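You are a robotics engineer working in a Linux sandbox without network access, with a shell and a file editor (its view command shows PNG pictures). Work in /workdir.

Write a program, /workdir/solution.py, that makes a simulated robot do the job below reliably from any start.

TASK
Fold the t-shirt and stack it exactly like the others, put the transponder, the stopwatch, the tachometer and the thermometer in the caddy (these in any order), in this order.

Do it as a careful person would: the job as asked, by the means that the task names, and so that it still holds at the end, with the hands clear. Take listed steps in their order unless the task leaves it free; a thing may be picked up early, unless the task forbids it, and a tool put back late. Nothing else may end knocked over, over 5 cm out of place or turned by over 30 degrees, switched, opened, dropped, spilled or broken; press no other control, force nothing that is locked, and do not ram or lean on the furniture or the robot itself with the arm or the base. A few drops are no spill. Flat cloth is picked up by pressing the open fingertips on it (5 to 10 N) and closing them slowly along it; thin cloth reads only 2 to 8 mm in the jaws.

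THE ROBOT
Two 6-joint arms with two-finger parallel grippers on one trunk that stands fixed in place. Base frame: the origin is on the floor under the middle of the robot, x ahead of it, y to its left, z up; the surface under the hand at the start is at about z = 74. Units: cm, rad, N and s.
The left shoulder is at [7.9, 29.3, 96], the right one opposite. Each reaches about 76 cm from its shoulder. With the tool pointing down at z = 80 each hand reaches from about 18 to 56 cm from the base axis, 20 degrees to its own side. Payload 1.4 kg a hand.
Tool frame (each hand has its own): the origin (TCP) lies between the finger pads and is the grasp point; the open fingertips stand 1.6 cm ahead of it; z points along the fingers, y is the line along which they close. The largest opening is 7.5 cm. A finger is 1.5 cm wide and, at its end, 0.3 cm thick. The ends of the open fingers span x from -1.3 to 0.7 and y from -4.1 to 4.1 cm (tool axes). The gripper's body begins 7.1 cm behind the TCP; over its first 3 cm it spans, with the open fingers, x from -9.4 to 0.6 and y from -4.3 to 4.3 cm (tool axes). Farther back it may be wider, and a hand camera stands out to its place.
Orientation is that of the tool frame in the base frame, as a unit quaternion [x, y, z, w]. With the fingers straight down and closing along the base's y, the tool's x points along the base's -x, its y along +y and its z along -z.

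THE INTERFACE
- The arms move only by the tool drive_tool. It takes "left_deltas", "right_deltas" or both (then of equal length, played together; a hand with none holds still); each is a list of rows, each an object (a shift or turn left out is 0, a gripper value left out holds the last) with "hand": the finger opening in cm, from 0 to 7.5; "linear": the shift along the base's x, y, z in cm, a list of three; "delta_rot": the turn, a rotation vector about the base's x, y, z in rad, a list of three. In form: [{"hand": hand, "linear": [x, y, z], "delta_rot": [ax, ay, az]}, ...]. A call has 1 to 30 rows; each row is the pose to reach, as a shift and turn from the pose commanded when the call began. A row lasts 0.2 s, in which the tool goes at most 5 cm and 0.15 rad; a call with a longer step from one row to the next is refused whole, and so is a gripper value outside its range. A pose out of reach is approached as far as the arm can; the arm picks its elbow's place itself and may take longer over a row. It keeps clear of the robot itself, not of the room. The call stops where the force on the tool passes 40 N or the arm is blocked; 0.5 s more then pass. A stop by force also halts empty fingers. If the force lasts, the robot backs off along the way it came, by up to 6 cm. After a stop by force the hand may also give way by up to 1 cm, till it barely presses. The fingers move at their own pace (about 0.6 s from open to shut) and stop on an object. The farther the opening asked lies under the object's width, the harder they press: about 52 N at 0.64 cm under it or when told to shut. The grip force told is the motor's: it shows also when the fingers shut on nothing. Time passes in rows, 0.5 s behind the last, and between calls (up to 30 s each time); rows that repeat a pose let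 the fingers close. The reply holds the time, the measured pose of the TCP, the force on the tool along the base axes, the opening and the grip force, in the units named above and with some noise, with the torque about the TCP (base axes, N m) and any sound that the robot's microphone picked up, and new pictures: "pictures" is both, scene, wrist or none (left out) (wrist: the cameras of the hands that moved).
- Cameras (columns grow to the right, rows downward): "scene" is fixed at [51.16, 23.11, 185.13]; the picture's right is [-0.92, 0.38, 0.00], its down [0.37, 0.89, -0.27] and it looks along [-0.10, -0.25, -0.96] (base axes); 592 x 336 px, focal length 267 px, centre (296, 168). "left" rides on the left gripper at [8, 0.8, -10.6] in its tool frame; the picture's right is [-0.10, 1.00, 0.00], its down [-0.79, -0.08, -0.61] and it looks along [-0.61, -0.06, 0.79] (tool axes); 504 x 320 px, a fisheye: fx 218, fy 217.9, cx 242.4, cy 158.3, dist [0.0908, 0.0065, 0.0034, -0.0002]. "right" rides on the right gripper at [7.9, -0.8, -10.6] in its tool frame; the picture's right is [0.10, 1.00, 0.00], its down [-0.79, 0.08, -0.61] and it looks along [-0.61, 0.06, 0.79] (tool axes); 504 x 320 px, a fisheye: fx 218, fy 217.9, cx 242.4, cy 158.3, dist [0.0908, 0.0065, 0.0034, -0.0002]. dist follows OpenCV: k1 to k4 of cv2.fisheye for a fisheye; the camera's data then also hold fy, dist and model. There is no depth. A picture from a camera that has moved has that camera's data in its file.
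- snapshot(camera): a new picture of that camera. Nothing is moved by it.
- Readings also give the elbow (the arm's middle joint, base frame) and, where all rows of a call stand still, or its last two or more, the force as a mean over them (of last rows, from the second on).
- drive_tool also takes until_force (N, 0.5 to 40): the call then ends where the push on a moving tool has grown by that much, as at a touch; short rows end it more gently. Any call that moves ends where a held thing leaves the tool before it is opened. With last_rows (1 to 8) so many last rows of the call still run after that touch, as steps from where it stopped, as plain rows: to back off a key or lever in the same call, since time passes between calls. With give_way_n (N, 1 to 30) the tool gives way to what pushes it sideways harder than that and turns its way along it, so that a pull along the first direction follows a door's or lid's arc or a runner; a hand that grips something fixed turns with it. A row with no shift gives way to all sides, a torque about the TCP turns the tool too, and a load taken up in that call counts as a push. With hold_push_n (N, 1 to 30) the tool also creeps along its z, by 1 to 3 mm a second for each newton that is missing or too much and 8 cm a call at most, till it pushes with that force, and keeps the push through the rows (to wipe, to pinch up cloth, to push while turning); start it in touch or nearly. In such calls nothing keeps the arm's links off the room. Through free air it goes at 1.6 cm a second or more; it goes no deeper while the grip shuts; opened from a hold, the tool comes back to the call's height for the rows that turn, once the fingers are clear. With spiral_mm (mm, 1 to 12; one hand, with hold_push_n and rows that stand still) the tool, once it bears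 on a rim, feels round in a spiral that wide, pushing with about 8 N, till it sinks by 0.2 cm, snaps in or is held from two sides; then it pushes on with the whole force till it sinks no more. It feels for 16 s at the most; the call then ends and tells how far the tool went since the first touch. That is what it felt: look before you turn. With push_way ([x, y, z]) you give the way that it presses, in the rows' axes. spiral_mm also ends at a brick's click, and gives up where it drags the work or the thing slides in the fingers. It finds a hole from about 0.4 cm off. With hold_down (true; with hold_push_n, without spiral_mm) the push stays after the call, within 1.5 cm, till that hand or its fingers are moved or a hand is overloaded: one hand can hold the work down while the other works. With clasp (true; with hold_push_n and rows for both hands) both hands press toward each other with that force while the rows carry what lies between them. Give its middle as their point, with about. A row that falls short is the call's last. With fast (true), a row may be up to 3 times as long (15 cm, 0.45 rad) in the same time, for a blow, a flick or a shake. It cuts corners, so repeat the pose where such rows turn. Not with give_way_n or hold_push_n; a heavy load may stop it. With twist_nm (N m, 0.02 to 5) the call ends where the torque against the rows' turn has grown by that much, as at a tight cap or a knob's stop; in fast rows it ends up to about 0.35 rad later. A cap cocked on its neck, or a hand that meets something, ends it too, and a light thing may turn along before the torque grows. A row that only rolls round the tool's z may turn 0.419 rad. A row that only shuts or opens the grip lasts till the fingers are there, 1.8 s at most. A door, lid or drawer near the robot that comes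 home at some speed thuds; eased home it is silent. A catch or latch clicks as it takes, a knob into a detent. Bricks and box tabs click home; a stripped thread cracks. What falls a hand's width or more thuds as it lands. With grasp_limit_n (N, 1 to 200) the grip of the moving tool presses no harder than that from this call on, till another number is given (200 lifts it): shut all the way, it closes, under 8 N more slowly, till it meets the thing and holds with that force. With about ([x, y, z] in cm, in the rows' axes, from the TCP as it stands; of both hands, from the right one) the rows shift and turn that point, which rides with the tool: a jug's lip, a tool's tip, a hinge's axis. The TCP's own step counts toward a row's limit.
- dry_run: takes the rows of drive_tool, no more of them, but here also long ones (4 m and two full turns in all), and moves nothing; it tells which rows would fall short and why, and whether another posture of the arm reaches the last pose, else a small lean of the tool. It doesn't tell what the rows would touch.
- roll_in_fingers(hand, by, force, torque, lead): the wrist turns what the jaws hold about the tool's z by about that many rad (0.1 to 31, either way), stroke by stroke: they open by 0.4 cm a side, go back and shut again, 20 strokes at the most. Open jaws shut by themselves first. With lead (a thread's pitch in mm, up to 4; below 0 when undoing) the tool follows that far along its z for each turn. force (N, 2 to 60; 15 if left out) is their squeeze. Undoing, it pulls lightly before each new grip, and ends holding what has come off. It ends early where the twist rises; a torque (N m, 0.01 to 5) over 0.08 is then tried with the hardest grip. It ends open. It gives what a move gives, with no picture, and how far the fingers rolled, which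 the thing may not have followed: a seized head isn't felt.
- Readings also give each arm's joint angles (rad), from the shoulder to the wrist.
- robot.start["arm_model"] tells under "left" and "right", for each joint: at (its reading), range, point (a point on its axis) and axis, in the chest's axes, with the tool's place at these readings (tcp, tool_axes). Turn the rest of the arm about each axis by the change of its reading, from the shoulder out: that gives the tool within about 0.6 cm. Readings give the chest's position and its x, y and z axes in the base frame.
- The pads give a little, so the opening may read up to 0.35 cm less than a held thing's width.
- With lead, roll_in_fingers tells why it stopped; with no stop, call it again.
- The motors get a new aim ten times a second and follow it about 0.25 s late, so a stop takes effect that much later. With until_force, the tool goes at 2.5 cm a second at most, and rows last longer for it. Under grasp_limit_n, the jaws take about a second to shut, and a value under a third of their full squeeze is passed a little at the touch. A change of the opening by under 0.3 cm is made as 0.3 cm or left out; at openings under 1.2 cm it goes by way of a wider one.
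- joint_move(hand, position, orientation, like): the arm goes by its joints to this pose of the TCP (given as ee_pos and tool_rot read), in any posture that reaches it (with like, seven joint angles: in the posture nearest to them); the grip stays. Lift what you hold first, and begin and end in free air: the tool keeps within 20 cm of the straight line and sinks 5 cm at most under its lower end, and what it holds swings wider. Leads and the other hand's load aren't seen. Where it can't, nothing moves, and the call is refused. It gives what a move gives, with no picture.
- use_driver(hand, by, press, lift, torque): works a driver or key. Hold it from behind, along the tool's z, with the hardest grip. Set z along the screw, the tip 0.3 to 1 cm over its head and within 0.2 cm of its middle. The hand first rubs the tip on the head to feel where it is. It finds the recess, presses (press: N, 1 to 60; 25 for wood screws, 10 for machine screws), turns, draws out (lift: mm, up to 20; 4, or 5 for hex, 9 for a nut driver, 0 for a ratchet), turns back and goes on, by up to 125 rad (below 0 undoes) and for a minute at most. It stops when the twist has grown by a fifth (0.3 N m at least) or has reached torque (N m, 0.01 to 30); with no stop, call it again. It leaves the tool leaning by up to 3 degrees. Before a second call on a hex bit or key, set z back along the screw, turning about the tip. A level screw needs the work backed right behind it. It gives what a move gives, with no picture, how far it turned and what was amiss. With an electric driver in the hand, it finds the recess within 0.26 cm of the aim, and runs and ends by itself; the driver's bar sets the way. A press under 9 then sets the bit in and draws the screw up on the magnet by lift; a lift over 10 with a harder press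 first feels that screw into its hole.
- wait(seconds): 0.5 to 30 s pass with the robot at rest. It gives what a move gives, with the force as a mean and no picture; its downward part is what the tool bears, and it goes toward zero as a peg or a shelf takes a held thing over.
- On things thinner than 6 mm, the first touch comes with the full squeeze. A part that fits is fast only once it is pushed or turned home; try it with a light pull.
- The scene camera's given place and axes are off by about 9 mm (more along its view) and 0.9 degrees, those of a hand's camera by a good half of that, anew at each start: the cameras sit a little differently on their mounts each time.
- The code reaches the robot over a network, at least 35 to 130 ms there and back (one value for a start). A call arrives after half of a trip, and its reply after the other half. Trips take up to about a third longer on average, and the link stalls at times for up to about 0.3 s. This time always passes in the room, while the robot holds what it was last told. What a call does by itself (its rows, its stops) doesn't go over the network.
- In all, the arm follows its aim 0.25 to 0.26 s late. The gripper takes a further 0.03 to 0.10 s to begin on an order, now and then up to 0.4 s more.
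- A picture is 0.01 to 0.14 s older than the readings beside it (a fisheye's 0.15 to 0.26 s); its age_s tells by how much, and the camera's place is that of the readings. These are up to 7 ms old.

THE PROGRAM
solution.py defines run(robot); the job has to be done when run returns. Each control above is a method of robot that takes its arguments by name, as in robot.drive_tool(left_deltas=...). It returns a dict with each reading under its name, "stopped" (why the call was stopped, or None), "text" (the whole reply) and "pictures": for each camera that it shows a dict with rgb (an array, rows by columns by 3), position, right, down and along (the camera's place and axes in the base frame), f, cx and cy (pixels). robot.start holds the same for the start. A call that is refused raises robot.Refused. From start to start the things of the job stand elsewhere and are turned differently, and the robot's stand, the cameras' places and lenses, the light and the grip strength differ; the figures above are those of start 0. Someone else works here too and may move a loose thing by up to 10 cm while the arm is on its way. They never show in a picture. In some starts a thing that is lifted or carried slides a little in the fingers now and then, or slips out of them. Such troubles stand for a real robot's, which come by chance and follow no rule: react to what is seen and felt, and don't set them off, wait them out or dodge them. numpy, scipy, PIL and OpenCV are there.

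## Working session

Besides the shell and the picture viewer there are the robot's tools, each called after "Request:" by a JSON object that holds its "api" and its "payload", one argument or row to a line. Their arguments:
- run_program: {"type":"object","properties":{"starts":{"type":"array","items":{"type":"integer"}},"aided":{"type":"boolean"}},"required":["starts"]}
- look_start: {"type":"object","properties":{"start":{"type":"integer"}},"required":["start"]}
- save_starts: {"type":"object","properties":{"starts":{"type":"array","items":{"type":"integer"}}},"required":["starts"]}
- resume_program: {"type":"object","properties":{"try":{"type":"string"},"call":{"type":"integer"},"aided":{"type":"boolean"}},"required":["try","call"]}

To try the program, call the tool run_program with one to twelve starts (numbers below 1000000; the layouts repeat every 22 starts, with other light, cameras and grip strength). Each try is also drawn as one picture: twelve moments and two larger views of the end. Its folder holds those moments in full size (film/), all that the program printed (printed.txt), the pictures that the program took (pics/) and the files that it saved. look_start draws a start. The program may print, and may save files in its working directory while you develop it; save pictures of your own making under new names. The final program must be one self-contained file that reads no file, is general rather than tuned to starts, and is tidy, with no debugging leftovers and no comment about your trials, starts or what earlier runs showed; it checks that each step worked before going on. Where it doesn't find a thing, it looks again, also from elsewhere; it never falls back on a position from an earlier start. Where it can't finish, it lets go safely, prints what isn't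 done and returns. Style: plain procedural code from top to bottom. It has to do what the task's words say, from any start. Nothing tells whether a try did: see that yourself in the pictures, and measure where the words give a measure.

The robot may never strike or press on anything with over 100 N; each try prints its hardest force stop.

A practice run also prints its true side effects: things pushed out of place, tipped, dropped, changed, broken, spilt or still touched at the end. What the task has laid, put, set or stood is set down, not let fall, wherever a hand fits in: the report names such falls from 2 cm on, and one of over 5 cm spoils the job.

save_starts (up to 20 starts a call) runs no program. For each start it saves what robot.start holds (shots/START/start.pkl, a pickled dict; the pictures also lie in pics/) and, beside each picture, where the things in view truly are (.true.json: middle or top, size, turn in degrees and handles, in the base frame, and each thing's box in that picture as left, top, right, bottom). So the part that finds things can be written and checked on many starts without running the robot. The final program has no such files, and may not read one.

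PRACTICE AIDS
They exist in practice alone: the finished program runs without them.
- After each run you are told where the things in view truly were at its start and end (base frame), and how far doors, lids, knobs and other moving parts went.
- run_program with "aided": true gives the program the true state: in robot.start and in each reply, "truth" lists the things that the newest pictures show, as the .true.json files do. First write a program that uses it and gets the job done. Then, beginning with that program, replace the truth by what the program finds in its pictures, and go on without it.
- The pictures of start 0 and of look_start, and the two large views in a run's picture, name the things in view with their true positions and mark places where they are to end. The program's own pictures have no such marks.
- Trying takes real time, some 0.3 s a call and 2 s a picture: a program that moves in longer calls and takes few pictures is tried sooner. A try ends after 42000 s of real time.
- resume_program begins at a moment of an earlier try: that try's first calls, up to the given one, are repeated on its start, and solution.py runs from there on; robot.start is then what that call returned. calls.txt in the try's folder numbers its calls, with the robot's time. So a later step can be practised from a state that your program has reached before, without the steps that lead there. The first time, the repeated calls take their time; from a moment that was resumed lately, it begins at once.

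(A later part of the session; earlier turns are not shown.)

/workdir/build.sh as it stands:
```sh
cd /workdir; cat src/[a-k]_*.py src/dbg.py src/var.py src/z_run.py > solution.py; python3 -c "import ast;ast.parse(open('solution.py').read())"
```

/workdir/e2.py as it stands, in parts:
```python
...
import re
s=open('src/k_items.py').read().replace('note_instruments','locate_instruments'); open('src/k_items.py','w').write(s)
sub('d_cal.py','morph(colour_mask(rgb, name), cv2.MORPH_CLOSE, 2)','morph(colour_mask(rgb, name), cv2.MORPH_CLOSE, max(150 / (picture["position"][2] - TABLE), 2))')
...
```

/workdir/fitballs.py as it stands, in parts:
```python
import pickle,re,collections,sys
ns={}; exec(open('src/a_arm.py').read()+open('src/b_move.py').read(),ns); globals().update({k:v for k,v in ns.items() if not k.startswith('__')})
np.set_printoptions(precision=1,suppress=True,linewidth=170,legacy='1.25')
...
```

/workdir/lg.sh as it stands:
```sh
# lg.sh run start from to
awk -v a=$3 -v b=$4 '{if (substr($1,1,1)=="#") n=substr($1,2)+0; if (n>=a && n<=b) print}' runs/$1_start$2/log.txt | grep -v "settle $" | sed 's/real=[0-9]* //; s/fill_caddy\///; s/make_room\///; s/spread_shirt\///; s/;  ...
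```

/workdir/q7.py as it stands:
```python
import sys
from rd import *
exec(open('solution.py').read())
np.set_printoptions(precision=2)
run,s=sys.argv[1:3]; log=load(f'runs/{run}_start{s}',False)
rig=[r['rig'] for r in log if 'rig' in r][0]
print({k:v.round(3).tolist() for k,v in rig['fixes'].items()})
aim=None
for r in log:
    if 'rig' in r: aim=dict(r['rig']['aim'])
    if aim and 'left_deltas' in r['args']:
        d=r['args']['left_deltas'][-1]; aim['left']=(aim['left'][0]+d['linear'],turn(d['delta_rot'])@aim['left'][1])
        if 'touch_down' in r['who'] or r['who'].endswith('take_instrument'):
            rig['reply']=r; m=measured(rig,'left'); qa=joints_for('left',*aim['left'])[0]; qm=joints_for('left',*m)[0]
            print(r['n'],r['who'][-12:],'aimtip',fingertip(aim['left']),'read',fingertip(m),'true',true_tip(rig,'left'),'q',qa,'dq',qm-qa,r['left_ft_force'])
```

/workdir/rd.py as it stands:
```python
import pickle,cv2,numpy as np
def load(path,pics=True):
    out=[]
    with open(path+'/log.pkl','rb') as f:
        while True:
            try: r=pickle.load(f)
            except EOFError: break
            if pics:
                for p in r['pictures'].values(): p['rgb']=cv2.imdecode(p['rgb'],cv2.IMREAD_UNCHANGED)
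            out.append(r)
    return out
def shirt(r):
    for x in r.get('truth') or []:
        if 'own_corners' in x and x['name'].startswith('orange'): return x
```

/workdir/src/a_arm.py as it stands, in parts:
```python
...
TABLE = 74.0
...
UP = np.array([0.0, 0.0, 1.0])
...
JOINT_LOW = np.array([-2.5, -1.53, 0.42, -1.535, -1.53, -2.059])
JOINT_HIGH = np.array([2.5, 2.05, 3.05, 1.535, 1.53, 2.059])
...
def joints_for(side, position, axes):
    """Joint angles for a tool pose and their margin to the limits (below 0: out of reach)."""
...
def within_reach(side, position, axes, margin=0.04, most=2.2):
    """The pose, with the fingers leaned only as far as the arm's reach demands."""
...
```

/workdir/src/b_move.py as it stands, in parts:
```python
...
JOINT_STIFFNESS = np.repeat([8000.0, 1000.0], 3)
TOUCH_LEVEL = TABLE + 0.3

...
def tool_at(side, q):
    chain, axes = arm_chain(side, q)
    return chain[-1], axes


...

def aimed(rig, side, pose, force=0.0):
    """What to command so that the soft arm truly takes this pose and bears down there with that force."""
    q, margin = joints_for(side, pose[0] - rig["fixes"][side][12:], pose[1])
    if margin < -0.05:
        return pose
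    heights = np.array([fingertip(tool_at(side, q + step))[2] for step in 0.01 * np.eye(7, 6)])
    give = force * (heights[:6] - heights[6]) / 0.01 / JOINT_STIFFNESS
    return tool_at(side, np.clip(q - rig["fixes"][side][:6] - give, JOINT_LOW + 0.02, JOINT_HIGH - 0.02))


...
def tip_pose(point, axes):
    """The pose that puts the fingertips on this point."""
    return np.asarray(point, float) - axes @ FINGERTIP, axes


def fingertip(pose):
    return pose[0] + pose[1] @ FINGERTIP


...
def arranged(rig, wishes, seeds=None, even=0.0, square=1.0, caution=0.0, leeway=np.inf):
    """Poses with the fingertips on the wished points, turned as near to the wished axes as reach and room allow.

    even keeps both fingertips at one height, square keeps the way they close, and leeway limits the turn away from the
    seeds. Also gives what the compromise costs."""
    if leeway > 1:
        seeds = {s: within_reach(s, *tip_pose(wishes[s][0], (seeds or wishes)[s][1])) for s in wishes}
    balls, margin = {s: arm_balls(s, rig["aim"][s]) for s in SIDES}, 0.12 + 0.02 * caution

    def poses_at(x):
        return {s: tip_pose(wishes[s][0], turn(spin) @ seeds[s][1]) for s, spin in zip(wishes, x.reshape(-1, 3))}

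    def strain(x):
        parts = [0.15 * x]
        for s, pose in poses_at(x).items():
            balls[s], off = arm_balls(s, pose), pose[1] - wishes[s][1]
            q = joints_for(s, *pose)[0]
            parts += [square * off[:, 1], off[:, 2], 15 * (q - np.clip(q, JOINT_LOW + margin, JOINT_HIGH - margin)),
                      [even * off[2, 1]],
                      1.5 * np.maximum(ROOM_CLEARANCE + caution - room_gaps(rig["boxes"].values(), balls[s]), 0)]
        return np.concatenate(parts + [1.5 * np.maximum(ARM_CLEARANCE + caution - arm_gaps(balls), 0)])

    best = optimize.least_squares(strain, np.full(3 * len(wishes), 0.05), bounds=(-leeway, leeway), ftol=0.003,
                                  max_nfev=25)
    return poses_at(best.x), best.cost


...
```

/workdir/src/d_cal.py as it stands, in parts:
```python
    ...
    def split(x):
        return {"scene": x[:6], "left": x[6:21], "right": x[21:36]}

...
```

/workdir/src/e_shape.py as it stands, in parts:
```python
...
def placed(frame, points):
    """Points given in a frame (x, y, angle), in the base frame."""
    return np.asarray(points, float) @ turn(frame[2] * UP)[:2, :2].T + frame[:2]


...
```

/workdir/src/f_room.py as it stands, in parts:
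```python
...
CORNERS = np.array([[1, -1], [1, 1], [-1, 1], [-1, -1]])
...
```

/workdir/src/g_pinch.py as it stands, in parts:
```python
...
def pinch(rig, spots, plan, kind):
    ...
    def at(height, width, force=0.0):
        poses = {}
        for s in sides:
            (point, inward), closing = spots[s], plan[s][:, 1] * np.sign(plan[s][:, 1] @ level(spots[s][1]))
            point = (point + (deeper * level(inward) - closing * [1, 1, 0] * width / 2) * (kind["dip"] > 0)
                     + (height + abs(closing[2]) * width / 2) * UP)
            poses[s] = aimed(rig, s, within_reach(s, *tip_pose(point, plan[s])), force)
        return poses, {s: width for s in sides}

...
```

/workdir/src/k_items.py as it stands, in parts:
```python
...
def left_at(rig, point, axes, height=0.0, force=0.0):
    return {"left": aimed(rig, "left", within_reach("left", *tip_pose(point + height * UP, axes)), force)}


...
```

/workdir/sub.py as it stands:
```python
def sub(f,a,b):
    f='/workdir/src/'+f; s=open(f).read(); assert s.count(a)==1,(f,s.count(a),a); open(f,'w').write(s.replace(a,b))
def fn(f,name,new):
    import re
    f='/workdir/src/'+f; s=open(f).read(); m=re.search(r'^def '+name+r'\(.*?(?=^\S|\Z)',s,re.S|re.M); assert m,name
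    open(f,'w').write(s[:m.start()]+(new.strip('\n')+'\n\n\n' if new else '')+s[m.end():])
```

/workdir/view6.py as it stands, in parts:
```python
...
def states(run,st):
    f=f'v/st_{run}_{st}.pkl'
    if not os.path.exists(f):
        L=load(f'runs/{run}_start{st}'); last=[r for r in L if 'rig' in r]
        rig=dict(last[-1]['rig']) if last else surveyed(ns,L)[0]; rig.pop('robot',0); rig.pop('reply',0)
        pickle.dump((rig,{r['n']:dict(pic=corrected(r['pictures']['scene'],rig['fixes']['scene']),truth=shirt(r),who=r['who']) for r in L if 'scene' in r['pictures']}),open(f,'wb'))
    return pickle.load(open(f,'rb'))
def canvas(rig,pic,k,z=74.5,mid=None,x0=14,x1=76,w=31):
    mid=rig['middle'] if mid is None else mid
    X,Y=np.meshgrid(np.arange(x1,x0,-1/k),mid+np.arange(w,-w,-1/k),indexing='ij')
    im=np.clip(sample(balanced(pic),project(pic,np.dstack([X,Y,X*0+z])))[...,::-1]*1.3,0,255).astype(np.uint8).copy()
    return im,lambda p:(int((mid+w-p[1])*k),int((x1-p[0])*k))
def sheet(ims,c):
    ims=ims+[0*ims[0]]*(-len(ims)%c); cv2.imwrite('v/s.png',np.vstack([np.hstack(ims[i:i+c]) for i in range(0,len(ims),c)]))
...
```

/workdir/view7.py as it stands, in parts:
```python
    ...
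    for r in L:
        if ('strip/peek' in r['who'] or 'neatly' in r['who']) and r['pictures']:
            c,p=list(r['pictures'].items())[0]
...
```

View /workdir/v/s.png

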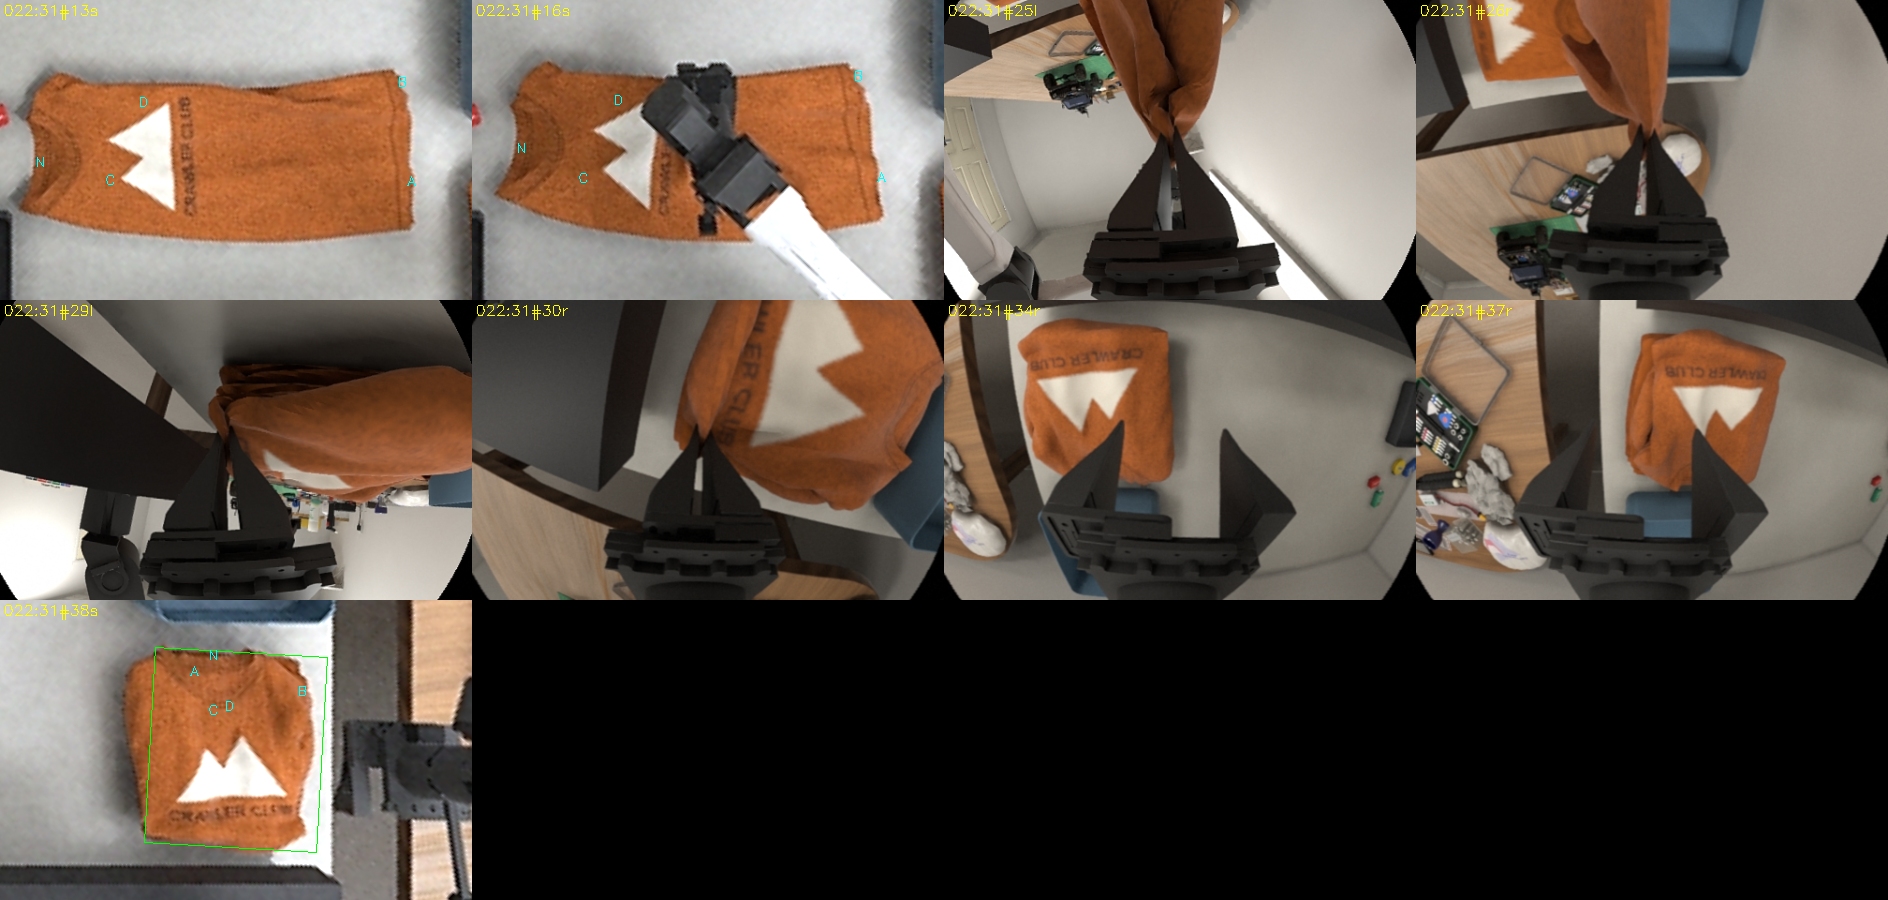

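```bash
cd /workdir; export OMP_NUM_THREADS=1; mkdir -p old/022; cp src/*.py old/022/; cat > /tmp/e.py <<'E'
import sys; sys.path.insert(0,'/workdir')
from sub import *
fn('b_move.py','aimed','''
def aimed(rig, side, pose, force=0.0):
    """What to command so that the soft arm truly takes this pose and bears down there with that force."""
    tip = fingertip(pose) - rig["fixes"][side][12:]
    q = joints_for(side, *tip_pose(tip, within_reach(side, *tip_pose(tip, pose[1]))[1]))[0]
    heights = np.array([fingertip(tool_at(side, q + step))[2] for step in 0.01 * np.eye(7, 6)])
    give = force * (heights[:6] - heights[6]) / 0.01 / JOINT_STIFFNESS
    return tool_at(side, np.clip(q - rig["fixes"][side][:6] - give, JOINT_LOW + 0.02, JOINT_HIGH - 0.02))
''')
sub('b_move.py','''    if leeway > 1:
        seeds =''','''    planning = leeway > 1
    if planning:
        seeds =''')
sub('b_move.py','''            q = joints_for(s, *pose)[0]
            parts += [square''','''            q = joints_for(s, pose[0] - planning * rig["fixes"][s][12:], pose[1])[0]
            parts += [square''')
sub('b_move.py','[even * off[2, 1]],','[even * off[2, 1], planning * max(EASY_ELBOW - q[2], 0)],')
sub('b_move.py','TOUCH_LEVEL = TABLE + 0.3','EASY_ELBOW = 0.85\nTOUCH_LEVEL = TABLE + 0.3')
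sub('g_pinch.py','aimed(rig, s, within_reach(s, *tip_pose(point, plan[s])), force)','aimed(rig, s, tip_pose(point, plan[s]), force)')
sub('k_items.py','aimed(rig, "left", within_reach("left", *tip_pose(point + height * UP, axes)), force)','aimed(rig, "left", tip_pose(point + height * UP, axes), force)')
E
python /tmp/e.py; sh build.sh; python ds2.py 019; python n5.py '19\.2[1-6]'
```

```text
Counter({('19', 'fold_sides/look_at_shirt'): 107})
0.45355064392089844 0.9786255359649658
```

View /workdir/v/s.png

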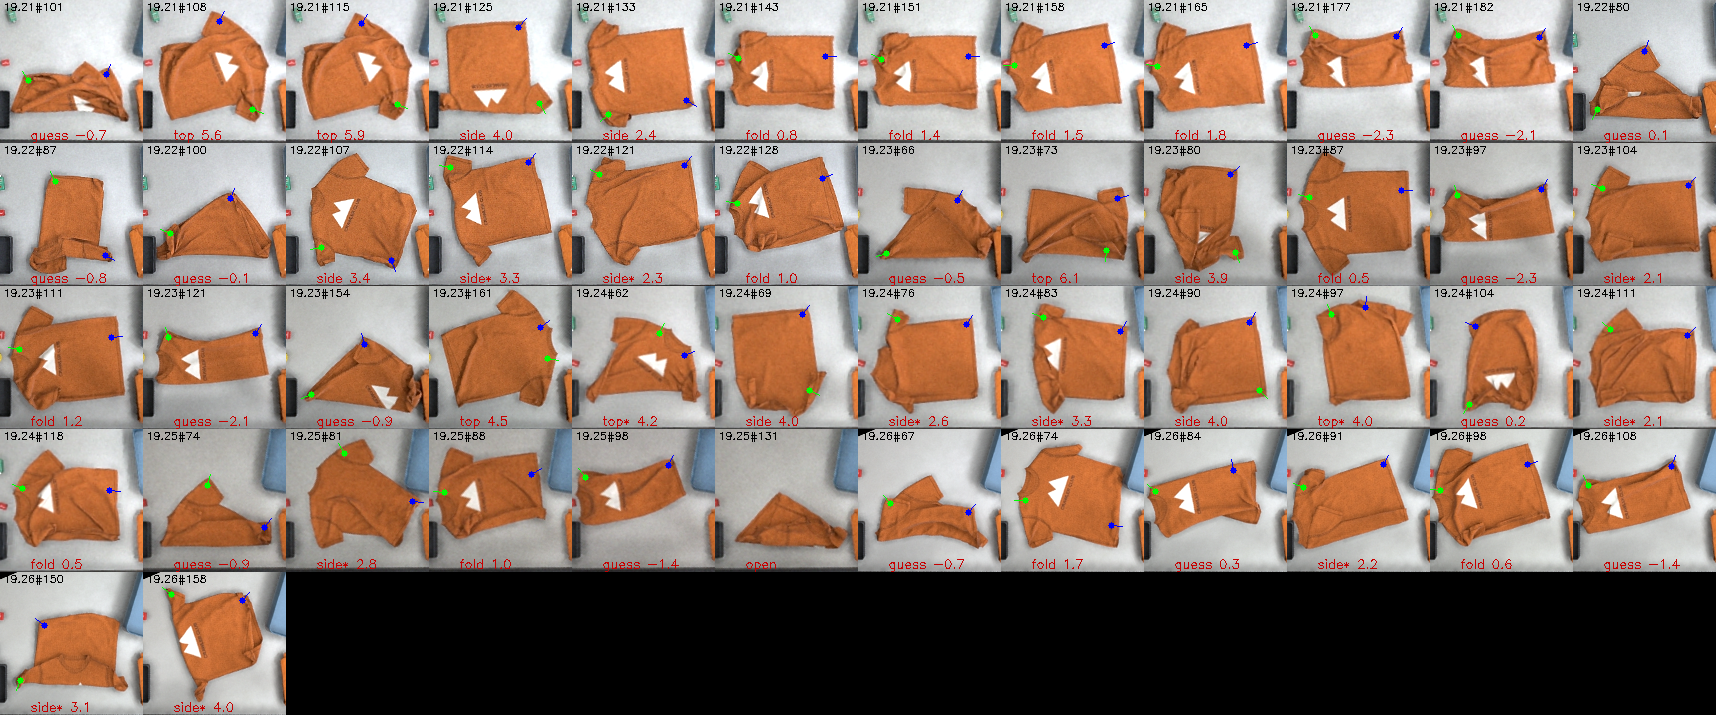

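```bash
cd /workdir; export OMP_NUM_THREADS=1; grep -n "planning\|EASY_ELBOW" src/b_move.py; python n5.py '19\.(2[7-9]|3)'
```

```text
7:EASY_ELBOW = 0.85
169:    planning = leeway > 1
170:    if planning:
181:            q = joints_for(s, pose[0] - planning * rig["fixes"][s][12:], pose[1])[0]
183:                      [even * off[2, 1], planning * max(EASY_ELBOW - q[2], 0)],
0.26939163291663454 0.9667398929595947
```

View /workdir/v/s.png

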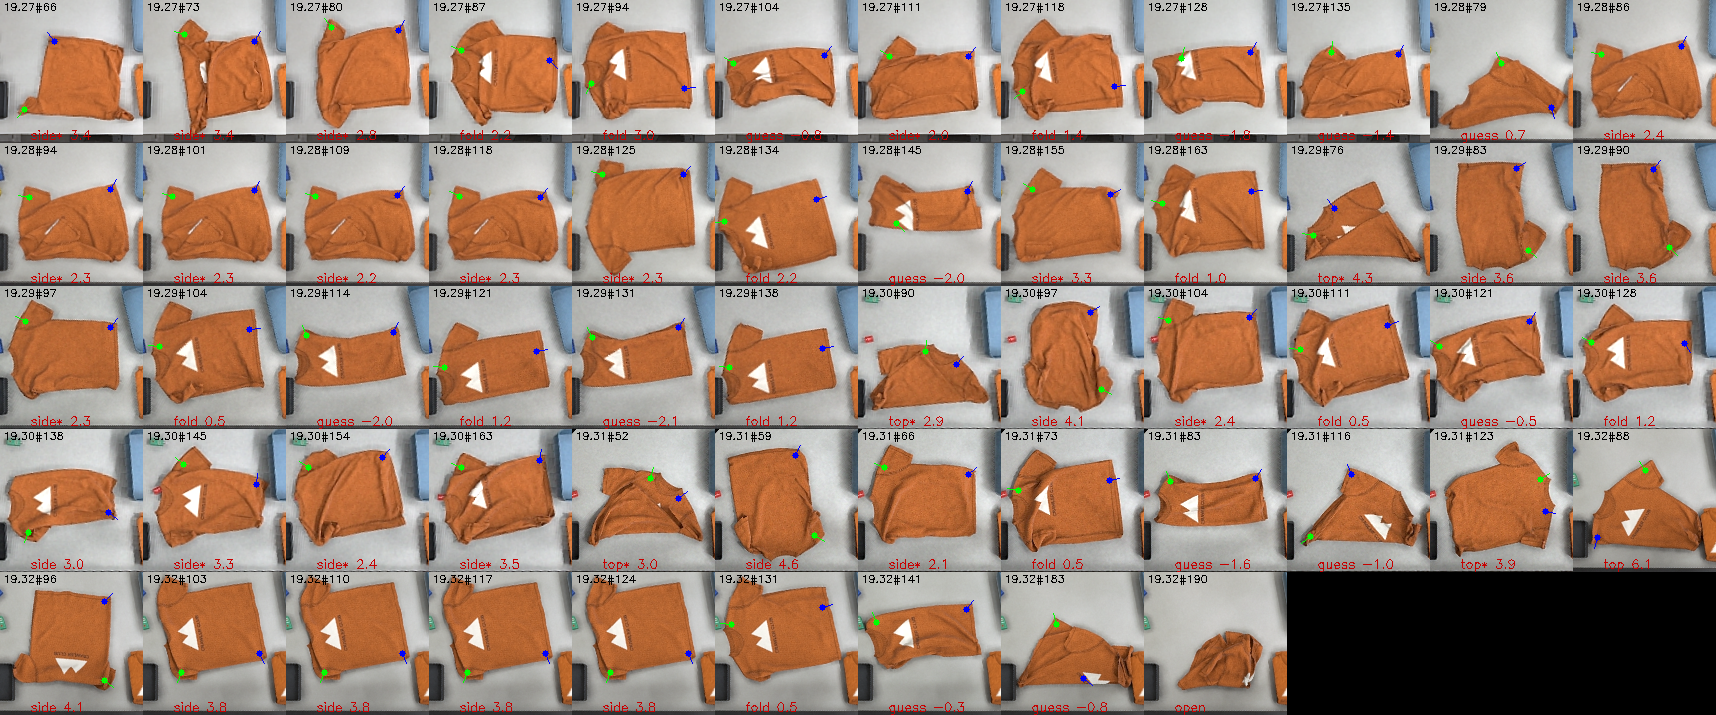

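```bash
cd /workdir; export OMP_NUM_THREADS=1; sh lg.sh 019 28 86 124 200 | grep -v "^OPTION\|^CLEAN\|^LOOK\|^MATCH"; sed -i "s/if 'touch_down' in r\['who'\] or r\['who'\].endswith('take_instrument'):/if re.search(sys.argv[3],r['who']):/" q7.py; python q7.py 019 28 'lay_anew.pinch$' | head -32
```

```text
#86 t=None fold_sides/look_at_shirt 
RELAY side {'left': array([21.8, 15.6]), 'right': array([31.4, -17.9])} 3.2 True
PINCH {'left': (array([52.2, 20. ]), -1.77, [-0.01, -0.06, -1.0], -0.2), 'right': (array([55.9, -14.7]), 2.67, [0.02, 0.03, -1.0], -4.46)}
#87 t=167.0 fold_sides/lay_anew/pinch L[53.4 22.8 77.4] F[4 0 1] g5.2/0 R[58.6 -13.8 76.7] F[0 0 1] g5.22/0 
#88 t=168.7 fold_sides/lay_anew/pinch L[52.5 20.4 76.8] F[-1 0 1] g0.0/41 R[56.5 -13.9 75.7] F[0 0 5] g0.2/54 
#89 t=170.5 fold_sides/lay_anew/pinch L[52.7 21.3 77. ] F[2 0 0] g5.2/0 
#90 t=172.1 fold_sides/lay_anew/pinch L[52.2 19.1 76.7] F[-3 0 0] g0.0/41 
#91 t=174.7 fold_sides/lay_anew/pinch/let_go L[52. 21.6 85.6] F[6 -1 0] g3.5/0 R[58. -15.2 84.1] F[6 3 0] g3.5/0 
#92 t=178.6 fold_sides/look_at_shirt/withdraw L[22.2 42.4 100.5] F[-2 -1 -2] g3.5/0 R[21.9 -39.4 100.8] F[0 1 0] g3.5/0 !! ['stopped in row 14 (left hand): the arm was blocked
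#93 t=179.4 fold_sides/look_at_shirt/withdraw L[21.9 42.2 101.1] F[-1 -1 -3] g3.5/0 R[22. -39.4 100.9] F[-2 0 -1] g3.5/0 
#94 t=None fold_sides/look_at_shirt 
RELAY side {'left': array([21.7, 16.2]), 'right': array([31.4, -18.3])} 3.2 True
PINCH {'left': (array([52.1, 19.9]), -1.79, [-0.01, -0.06, -1.0], -0.22), 'right': (array([55.7, -15.6]), 2.66, [0.01, 0.01, -1.0], -4.51)}
#95 t=184.9 fold_sides/lay_anew/pinch L[53.7 22.6 77.4] F[2 0 0] g5.2/0 R[58.3 -14.8 76.5] F[0 0 1] g5.2/0 
#96 t=187.1 fold_sides/lay_anew/pinch L[52.6 20.2 76.7] F[-1 1 0] g0.0/41 R[56. -14.9 75.7] F[-5 -2 4] g0.14/54 
#97 t=188.9 fold_sides/lay_anew/pinch L[53. 21.2 77.2] F[0 0 1] g5.2/0 
#98 t=190.5 fold_sides/lay_anew/pinch L[52.3 19. 76.5] F[0 1 0] g0.0/41 
#99 t=192.8 fold_sides/lay_anew/pinch/let_go L[53.1 21.3 86.2] F[-2 0 0] g3.5/0 R[58. -16.4 84.9] F[-3 0 2] g3.54/0 
#100 t=196.3 fold_sides/look_at_shirt/withdraw L[22.2 42.2 101.1] F[0 -1 -2] g3.5/0 R[22. -39.3 100.9] F[0 0 -2] g3.54/0 
#101 t=None fold_sides/look_at_shirt 
RELAY side {'left': array([21.4, 15.8]), 'right': array([31.5, -18.3])} 3.2 True
PINCH {'left': (array([52.6, 19.6]), -1.89, [-0.02, -0.05, -1.0], -0.32), 'right': (array([55.2, -15.9]), 2.67, [0.01, 0.01, -1.0], -4.59)}
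#102 t=201.9 fold_sides/lay_anew/pinch L[54.4 22. 77.3] F[3 0 1] g5.2/0 R[57.8 -15.3 76.4] F[-4 -2 1] g5.24/0 
#103 t=203.5 fold_sides/lay_anew/pinch L[53.1 19.9 76.5] F[-2 1 0] g0.0/41 R[55.7 -15.4 75.7] F[-6 -2 3] g0.0/37 
#104 t=206.0 fold_sides/lay_anew/pinch L[53.4 20.8 76.8] F[-2 0 0] g5.22/0 R[56. -14.5 75.7] F[0 0 8] g5.16/0 
#105 t=207.6 fold_sides/lay_anew/pinch L[52.6 18.6 76.6] F[-1 0 0] g0.0/42 R[54.6 -14.6 76.1] F[3 1 8] g0.2/54 
#106 t=209.8 fold_sides/lay_anew/pinch/let_go L[53.6 21. 87.1] F[7 -1 1] g3.5/0 R[56.3 -16.2 85. ] F[6 2 0] g3.52/0 
#107 t=213.6 fold_sides/look_at_shirt/withdraw L[21.6 41.8 100.5] F[-1 -2 -3] g3.5/0 R[22.4 -39.3 101. ] F[-1 0 0] g3.52/0 !! ['stopped in row 13 (left hand): the arm was blocked
#108 t=214.5 fold_sides/look_at_shirt/withdraw L[22.2 42.3 101.2] F[-1 -1 -3] g3.5/0 R[22.1 -39.4 101. ] F[0 0 -1] g3.52/0 
#109 t=None fold_sides/look_at_shirt 
RELAY side {'left': array([21.3, 15.9]), 'right': array([31.7, -18.1])} 3.2 True
PINCH {'left': (array([52.6, 19.6]), -1.89, [-0.03, -0.05, -1.0], -0.32), 'right': (array([53.2, -16. ]), 2.51, [-0.01, 0.02, -1.0], 1.22)}
#110 t=219.7 fold_sides/lay_anew/pinch L[52.8 22.6 75.7] F[2 -1 -1] g5.2/0 R[55.6 -16.6 76.3] F[1 1 0] g5.2/0 !! ['stopped in row 17 (left hand): the arm was blocked
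#111 t=220.5 fold_sides/lay_anew/pinch L[55.1 22. 77. ] F[1 0 1] g5.2/0 R[55.7 -16.7 76.2] F[3 2 1] g5.2/0 
#112 t=222.6 fold_sides/lay_anew/pinch L[53.5 19.6 76.5] F[-3 0 0] g0.0/42 R[54.1 -15.8 75.8] F[0 -1 6] g0.28/16 
#113 t=224.5 fold_sides/lay_anew/pinch L[53.9 20.5 76.8] F[-3 1 1] g5.2/0 
#114 t=226.1 fold_sides/lay_anew/pinch L[52.9 18.4 76.3] F[-6 2 0] g0.0/37 
#115 t=228.5 fold_sides/lay_anew/pinch/let_go L[54.1 20.6 86.6] F[-6 1 -2] g3.5/0 R[55.4 -18. 84.2] F[-3 0 -1] g3.48/0 
#116 t=231.6 fold_sides/look_at_shirt/withdraw L[22.8 42.1 99.9] F[-1 -1 -3] g3.5/0 R[22.2 -39.5 101. ] F[2 -2 1] g3.48/0 !! ['stopped in row 10 (left hand): the arm was blocked
#117 t=232.4 fold_sides/look_at_shirt/withdraw L[21.8 42. 101.4] F[-2 -2 -2] g3.5/0 R[22. -39.4 100.9] F[-2 1 -2] g3.48/0 
#118 t=None fold_sides/look_at_shirt 
RELAY side {'left': array([21.1, 16. ]), 'right': array([31.8, -17.8])} 3.2 True
PINCH {'left': (array([52.9, 19.4]), -1.98, [0.01, -0.21, -0.98], -4.37), 'right': (array([52.4, -16. ]), 2.49, [0.0, 0.07, -1.0], 0.79)}
#119 t=238.4 fold_sides/lay_anew/pinch L[55.1 21.5 75.4] F[-3 1 6] g5.2/0 R[54.5 -17.6 76.4] F[3 0 0] g5.16/0 
#120 t=240.1 fold_sides/lay_anew/pinch L[53.6 20.8 75.3] F[3 1 5] g0.2/54 R[53.1 -16.2 75.9] F[8 1 5] g0.22/50 
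#121 t=247.6 fold_sides/lay_anew/glide L[40.5 18.4 93.2] F[0 1 -2] g0.18/54 R[46.9 -16.3 90.2] F[0 0 0] g0.22/48 !! ['stopped in row 30 (left hand): the arm was blocked
#122 t=250.5 fold_sides/lay_anew/glide L[22.2 17. 79.2] F[-2 -2 1] g0.18/54 R[31.3 -17.9 77.7] F[0 0 1] g0.22/48 
LANDED {'left': array([0.9, -0.2, 1.5]), 'right': array([0.2, -0.1, 0.2])} False
#123 t=253.3 fold_sides/lay_anew/let_go L[22.8 16.5 90.4] F[-2 -1 0] g3.48/0 R[26.1 -18.2 87.7] F[1 -2 0] g3.52/0 
#124 t=257.2 fold_sides/look_at_shirt/withdraw L[22.7 42. 102.2] F[0 -2 -2] g3.48/0 R[22. -39.4 101. ] F[-3 0 -2] g3.52/0 
{'scene': [-0.149, 0.158, -0.183, 0.002, 0.0, -0.012], 'left': [0.002, 0.026, -0.046, -0.103, 0.014, 0.032, -0.06, 0.076, -0.11, 0.001, -0.006, 0.001, -3.516, -0.144, 0.32], 'right': [-0.019, 0.0, -0.001, -0.026, 0.013, 0.047, -0.178, 0.44, -0.003, -0.003, -0.004, -0.0, -0.533, 0.095, 0.151]}
80 y_anew/pinch aimtip [38.26 16.52 73.7 ] read [38.2  16.69 74.6 ] true [38.42 15.58 73.97] q [-0.38  0.88  1.53  0.87 -0.07  0.15] dq [ 0.   -0.02 -0.    0.03  0.   -0.  ] [-5.6, 1.5, 2.2]
81 y_anew/pinch aimtip [36.96 14.59 73.58] read [37.17 14.92 74.6 ] true [37.33 13.61 73.99] q [-0.44  0.87  1.56  0.85 -0.07  0.09] dq [ 0.01 -0.02 -0.01  0.03  0.    0.  ] [1.8, 0.0, 2.3]
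87 y_anew/pinch aimtip [52.71 22.54 74.45] read [53.21 22.71 75.81] true [53.18 22.59 75.63] q [-0.14  1.25  0.72  1.17 -0.06  0.05] dq [ 0.   -0.01 -0.04  0.04  0.    0.  ] [4.1, -0.5, 0.9]
88 y_anew/pinch aimtip [52.21 19.99 74.3 ] read [52.25 20.32 75.2 ] true [52.24 20.03 74.99] q [-0.19  1.25  0.74  1.15 -0.06  0.  ] dq [ 0.01 -0.02 -0.    0.02  0.    0.01] [-1.0, 0.4, 0.6]
89 y_anew/pinch aimtip [52.46 21.26 74.45] read [52.52 21.21 75.45] true [52.5  20.98 75.24] q [-0.17  1.25  0.73  1.16 -0.06  0.03] dq [-0.   -0.01 -0.02  0.03  0.   -0.  ] [1.5, 0.3, -0.4]
90 y_anew/pinch aimtip [51.95 18.71 74.3 ] read [51.97 19.   75.12] true [51.95 18.62 74.9 ] q [-0.22  1.25  0.74  1.15 -0.06 -0.02] dq [ 0.   -0.01 -0.01  0.02  0.    0.01] [-2.7, 0.3, 0.4]
95 y_anew/pinch aimtip [52.71 22.48 74.45] read [53.51 22.54 75.8 ] true [53.53 22.39 75.72] q [-0.14  1.26  0.72  1.17 -0.06  0.08] dq [-0.   -0.04  0.02 -0.02  0.01  0.  ] [2.1, -0.3, -0.1]
96 y_anew/pinch aimtip [52.13 19.94 74.3 ] read [52.44 20.14 75.05] true [52.47 19.81 74.9 ] q [-0.19  1.25  0.75  1.15 -0.06  0.03] dq [ 0.   -0.03  0.03 -0.02  0.01  0.  ] [-1.1, 0.9, -0.2]
97 y_anew/pinch aimtip [52.42 21.21 74.45] read [52.85 21.18 75.56] true [52.88 20.93 75.44] q [-0.17  1.25  0.73  1.16 -0.06  0.05] dq [-0.   -0.05  0.04 -0.03  0.01 -0.  ] [0.0, 0.1, 0.8]
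98 y_anew/pinch aimtip [51.85 18.68 74.3 ] read [52.08 18.94 74.94] true [52.1  18.52 74.79] q [-0.22  1.24  0.75  1.15 -0.06  0.  ] dq [ 0.   -0.03  0.04 -0.02  0.01  0.01] [0.3, 0.7, 0.1]
102 y_anew/pinch aimtip [53.44 22.04 74.45] read [54.26 22.02 75.67] true [54.22 21.82 75.6 ] q [-0.16  1.34  0.55  1.26 -0.06  0.16] dq [-0.   -0.06  0.06 -0.05  0.01  0.  ] [3.0, -0.3, 0.6]
103 y_anew/pinch aimtip [52.61 19.58 74.3 ] read [52.96 19.88 74.95] true [52.94 19.52 74.79] q [-0.21  1.3   0.63  1.21 -0.06  0.11] dq [ 0.   -0.04  0.05 -0.03  0.01  0.01] [-2.3, 0.9, 0.1]
104 y_anew/pinch aimtip [53.02 20.81 74.45] read [53.19 20.81 75.19] true [53.17 20.52 75.03] q [-0.18  1.32  0.59  1.24 -0.06  0.14] dq [-0.   -0.05  0.07 -0.04  0.01  0.  ] [-1.8, 0.3, -0.4]
105 y_anew/pinch aimtip [52.2  18.35 74.3 ] read [52.42 18.58 75.  ] true [52.4  18.13 74.83] q [-0.23  1.29  0.66  1.2  -0.06  0.09] dq [ 0.   -0.04  0.04 -0.03  0.01  0.01] [-0.7, 0.5, 0.4]
110 y_anew/pinch aimtip [53.44 22.04 74.45] read [52.49 22.62 74.14] true [52.33 22.45 73.74] q [-0.16  1.37  0.49  1.3  -0.06  0.16] dq [ 0.    0.02 -0.01  0.04  0.01  0.01] [1.6, -0.6, -0.6]
111 y_anew/pinch aimtip [54.38 21.46 74.76] read [55.04 21.96 75.4 ] true [54.96 21.78 75.37] q [-0.16  1.36  0.5   1.26 -0.07  0.15] dq [ 0.   -0.03  0.04 -0.03  0.02  0.01] [1.2, -0.3, 1.3]
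112 y_anew/pinch aimtip [53.56 19.   74.61] read [53.33 19.58 74.89] true [53.28 19.22 74.74] q [-0.21  1.31  0.6   1.21 -0.07  0.11] dq [ 0.01 -0.02  0.02  0.    0.01  0.01] [-2.7, 0.4, -0.4]
113 y_anew/pinch aimtip [53.97 20.23 74.76] read [53.72 20.51 75.25] true [53.66 20.22 75.11] q [-0.19  1.33  0.55  1.23 -0.07  0.13] dq [-0.   -0.03  0.03 -0.    0.01  0.  ] [-3.3, 1.1, 1.3]
114 y_anew/pinch aimtip [53.15 17.77 74.61] read [52.67 18.36 74.7 ] true [52.64 17.91 74.55] q [-0.24  1.3   0.62  1.19 -0.07  0.08] dq [ 0.01 -0.03  0.06 -0.02  0.01  0.01] [-6.4, 1.7, -0.4]
119 y_anew/pinch aimtip [53.74 21.12 71.7 ] read [55.01 20.97 73.91] true [54.77 21.03 73.99] q [-0.03  1.22  0.95  1.14 -0.18 -1.98] dq [ 0.01 -0.03 -0.03  0.02 -0.02  0.02] [-2.9, 0.6, 6.3]
120 y_anew/pinch aimtip [51.14 20.37 71.71] read [53.46 20.31 73.75] true [53.34 20.33 73.92] q [-0.05  1.1   1.2   1.01 -0.18 -2.  ] dq [ 0.01 -0.01 -0.07  0.02 -0.03  0.01] [3.0, 0.9, 4.8]
126 y_anew/pinch aimtip [62.92 21.87 74.45] read [61.57 22.2  72.51] true [61.38 22.18 73.18] q [-0.12  1.36  0.51  0.92 -0.09  0.08] dq [ 0.    0.06 -0.06  0.06  0.   -0.  ] [8.0, -1.5, -1.3]
127 y_anew/pinch aimtip [64.27 21.54 76.39] read [65.09 21.69 77.21] true [64.84 21.69 78.4 ] q [-0.12  1.31  0.55  0.87 -0.09  0.08] dq [ 0.   -0.01 -0.01 -0.01  0.01 -0.  ] [2.3, -1.3, 0.6]
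128 y_anew/pinch aimtip [62.09 21.72 73.64] read [61.82 21.98 73.23] true [61.66 21.95 73.95] q [-0.12  1.37  0.51  0.94 -0.09  0.08] dq [ 0.    0.01 -0.01  0.01  0.   -0.01] [7.9, 0.0, -0.9]
129 y_anew/pinch aimtip [61.52 19.18 73.49] read [61.59 19.85 73.15] true [61.42 19.7  73.89] q [-0.17  1.34  0.57  0.9  -0.08  0.04] dq [ 0.01  0.04 -0.07  0.04  0.01  0.  ] [3.9, 0.0, 0.8]
135 y_anew/pinch aimtip [45.4  30.15 73.44] read [45.92 30.65 74.54] true [46.04 31.1  73.94] q [ 0.02  1.05  1.21  1.03 -0.07  0.12] dq [ 0.01 -0.02 -0.02  0.02  0.    0.  ] [2.6, 0.3, 5.0]
136 y_anew/pinch aimtip [45.03 27.83 73.31] read [45.6  28.88 74.53] true [45.76 29.17 73.94] q [-0.03  1.04  1.24  1.01 -0.07  0.07] dq [ 0.02 -0.02 -0.02  0.02  0.02  0.  ] [2.3, 2.0, 5.3]
146 y_anew/pinch aimtip [61.28 21.05 74.43] read [59.44 21.4  72.19] true [60.27 21.49 74.15] q [-0.02  1.37  0.54  1.18 -0.19 -1.86] dq [ 0.    0.12 -0.22  0.14  0.01  0.  ] [1.1, 0.6, -1.6]
147 y_anew/pinch aimtip [63.12 20.7  76.68] read [64.55 21.13 79.33] true [63.97 21.25 80.26] q [-0.03  1.28  0.65  1.06 -0.2  -1.86] dq [ 0.    0.04 -0.18  0.1   0.01  0.01] [-1.5, 0.7, 1.6]
148 y_anew/pinch aimtip [59.86 20.62 71.79] read [61.4  20.89 73.9 ] true [60.89 21.   74.41] q [-0.03  1.36  0.66  1.11 -0.2  -1.87] dq [ 0.01  0.03 -0.15  0.08  0.    0.01] [-0.8, -0.7, 4.3]
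149 y_anew/pinch aimtip [57.28 19.96 71.66] read [62.57 19.9  77.67] true [62.15 19.99 78.57] q [-0.04  1.26  0.88  1.04 -0.2  -1.88] dq [ 0.01 -0.07 -0.07 -0.07 -0.04  0.  ] [2.3, 0.1, 0.4]
```

```bash
cd /workdir; for d in runs/019_* runs/021* runs/022*; do grep -H "^STRIP" $d/log.txt | sed 's/runs.//; s/.log.txt//; s/  */ /g' | cut -c1-220; done; cat t10.py | head -30
```

```text
019_start21:STRIP [15.7 15.4 14.4 14.7 15. 15.4 16. ] [15.4 15.3 15.1 14.8 14.4 15.8 16. ] neck 0.14 [-3.3 -1.3] v [ 2.3 3.1 47.7] umax 16.0 white 60.5625 axis -2.7 0.114
019_start21:STRIP [10. 10.8 10.9 11.2 11.4 11.4 11.4] [12.4 11.6 9.6 8.9 9.2 12. 13.1] neck 0.21 [-3.5 -1. ] v [-0.6 2.4 47.2] umax 13.1 white 0.0 axis 2.7 0.062
019_start23:STRIP [ 9.3 9.7 10. 10.2 10.2 10.1 9.7] [12.3 9.9 8.1 7.5 8.2 10.6 12.4] neck 0.07 [-0.5 -0.1] v [-0.4 1. 47.6] umax 12.5 white 0.0 axis 0.8 -0.005
019_start23:STRIP [ 9. 9.6 9.9 10.3 10.4 10.3 10.1] [11.8 10. 8.8 7.8 8.2 10.5 12.7] neck 0.14 [-1.6 -0.6] v [-0.6 0.7 47.7] umax 12.7 white 58.625 axis 0.9 0.003
019_start25:STRIP [ 7.8 9.6 10.6 11. 10.9 10.7 10.7] [10.4 9.9 8.9 8.6 9.1 11.3 12.7] neck 0.12 [-1.4 -0.5] v [ 0.9 2.1 47.4] umax 12.7 white 56.9375 axis -0.2 0.034
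019_start26:STRIP [14.8 13. 9.8 8.8 9.6 11.2 12.6] [12. 12.1 11.8 11.6 11.1 10.8 10.4] neck 0.08 [ 0.5 -1. ] v [-0.6 1. 47.3] umax 14.8 white 60.4375 axis -1.1 0.03
019_start26:STRIP [ 9.9 10.3 10.8 11. 11.1 11. 10.7] [12.2 10. 9.9 9.7 9.9 10.9 12.4] neck 0.08 [-1. -0.4] v [ 0.2 1. 47.1] umax 12.4 white 57.6875 axis -0.5 0.021
019_start27:STRIP [14.6 10.7 8.7 8.7 10. 11.6 12.3] [10.2 11.2 11.7 11.5 11.3 10.8 10. ] neck 0.25 [-2.9 -0.8] v [ 1.4 1.5 47.6] umax 14.6 white 49.625 axis -0.1 -0.018
019_start27:STRIP [14.9 12.2 10.9 10.4 11.7 13.4 13.5] [11.7 12.3 12.7 12.9 12.7 12.1 11.5] neck 0.14 [ 2.4 -0.4] v [ 1.2 1.5 47.4] umax 14.9 white 0.0 axis -0.3 -0.048
019_start28:STRIP [ 8.1 8.7 9.5 9.8 9.5 10. 9.8] [11.1 9.7 8.2 6.9 7.9 10.1 12. ] neck 0.34 [-2. -0.7] v [-1.5 1.2 47.3] umax 12.0 white 0.0 axis 0.6 0.154
019_start29:STRIP [ 9.5 10.2 10.7 11.1 11.2 11.3 11. ] [12.1 10.4 9.5 8.7 9.5 11. 13.2] neck 0.16 [-1.6 -0.3] v [-0. 1.3 47.4] umax 13.2 white 61.5625 axis -1.2 0.059
019_start29:STRIP [10.2 10.7 10.9 11. 11. 11. 10.6] [12.6 10.9 9.9 8.8 8.9 11.1 13.1] neck 0.1 [-1.5 -0.3] v [-0.2 0.6 47.5] umax 13.1 white 60.25 axis 0.3 0.009
019_start30:STRIP [14.3 13. 12.1 11.4 11.5 14.6 15.6] [12.1 12.8 13.6 13.6 13.7 13.3 13.1] neck 0.1 [2.5 0.3] v [-0.5 0.3 47.4] umax 15.6 white 48.375 axis 3.5 -0.119
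019_start30:STRIP [11.7 11.3 11.5 11. 10.6 14.9 15.4] [ 8.4 11. 12.1 12.9 13.2 13.5 13.5] neck 0.06 [ 1.3 -1.8] v [-0.3 2. 48. ] umax 15.6 white 55.75 axis 0.1 -0.004
019_start31:STRIP [ 9.5 10. 10.1 10.2 10.1 10. 9.6] [11.5 10.6 8.9 8.1 8.2 10.2 12. ] neck 0.23 [-0.6 -0.3] v [-0.2 1.1 48.2] umax 12.0 white 51.5 axis 2.5 -0.036
019_start32:STRIP [12.1 11.5 10.8 9.2 9.7 12.7 12.5] [10.5 11. 11.4 11.6 11.5 11.3 11.1] neck 0.1 [-0.2 0.3] v [ 0.3 1.2 48.2] umax 12.8 white 56.1875 axis -1.1 0.036
021_start31:STRIP [9.3 9.8 9.9 9.9 9.7 9.4 8.9] [ 9.9 9.6 9.4 9.2 8.9 8.7 10. ] neck 0.19 [-0.3 0.5] v [-1. -0.4 47.8] umax 10.0 white 58.6875 axis 1.9 -0.045
022_start31:STRIP [ 9.4 10. 10.2 10. 9.8 9.2 8.6] [10.9 9.8 8.8 9. 9.2 9.2 10.3] neck 0.25 [0.6 0.6] v [-1.1 -0.7 47.4] umax 10.9 white 58.0625 axis -0.4 0.007
import os
exec(open('/workdir/t6.py').read())
for who,tr in f.rows:
    n=max(len(v) for v in tr.values()); R=[[v[min(i,len(v)-1)] for v in (tr['left'],tr['right'])] for i in range(n)]
    G=[round(arm_gaps(dict(left=arm_balls('left',a),right=arm_balls('right',b))).min(),1) for a,b in R]
    bad=min(G)<1 or min(joints_for(s,*p)[1] for s in SIDES for p in tr[s])<-0.1
    if (os.environ['W'] in who if 'W' in os.environ else bad):
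        print(who)
        for (a,b),g in list(zip(R,G))[::2]: print('  ',fingertip(a),a[1][:,2].round(1).tolist(),joints_for('left',*a)[0].round(1).tolist(),fingertip(b),b[1][:,2].round(1).tolist(),joints_for('right',*b)[0].round(1).tolist(),g,divmod(arm_gaps(dict(left=arm_balls('left',a),right=arm_balls('right',b))).argmin(),20))
```

```bash
cd /workdir; export OMP_NUM_THREADS=1; cat > q8.py <<'E'
from view6 import *
ims=[]
for a in sys.argv[1:]:
  run,st=a.split(':'); rig,S=states(run,int(st)); P=np.array(rig['boxes']['pile'])
  for n,s in S.items():
    if 'strip/peek' in s['who'] or 'neatly' in s['who']:
        im,to=canvas(rig,s['pic'],7,80.5,P[1],P[0]-21,P[0]+21,21); cv2.polylines(im,[np.array([to(q) for q in placed(P+[0,0,.035,0,0,0],CORNERS*[12.2,10.75])])],True,(0,255,0))
        cv2.putText(im,f"{run}:{st}#{n}",(3,15),0,0.5,(0,255,255)); ims.append(im)
sheet(ims,6)
E
python q8.py 022:31 019:31 019:23 019:25 019:26 019:32
```

```text
(no output)
```

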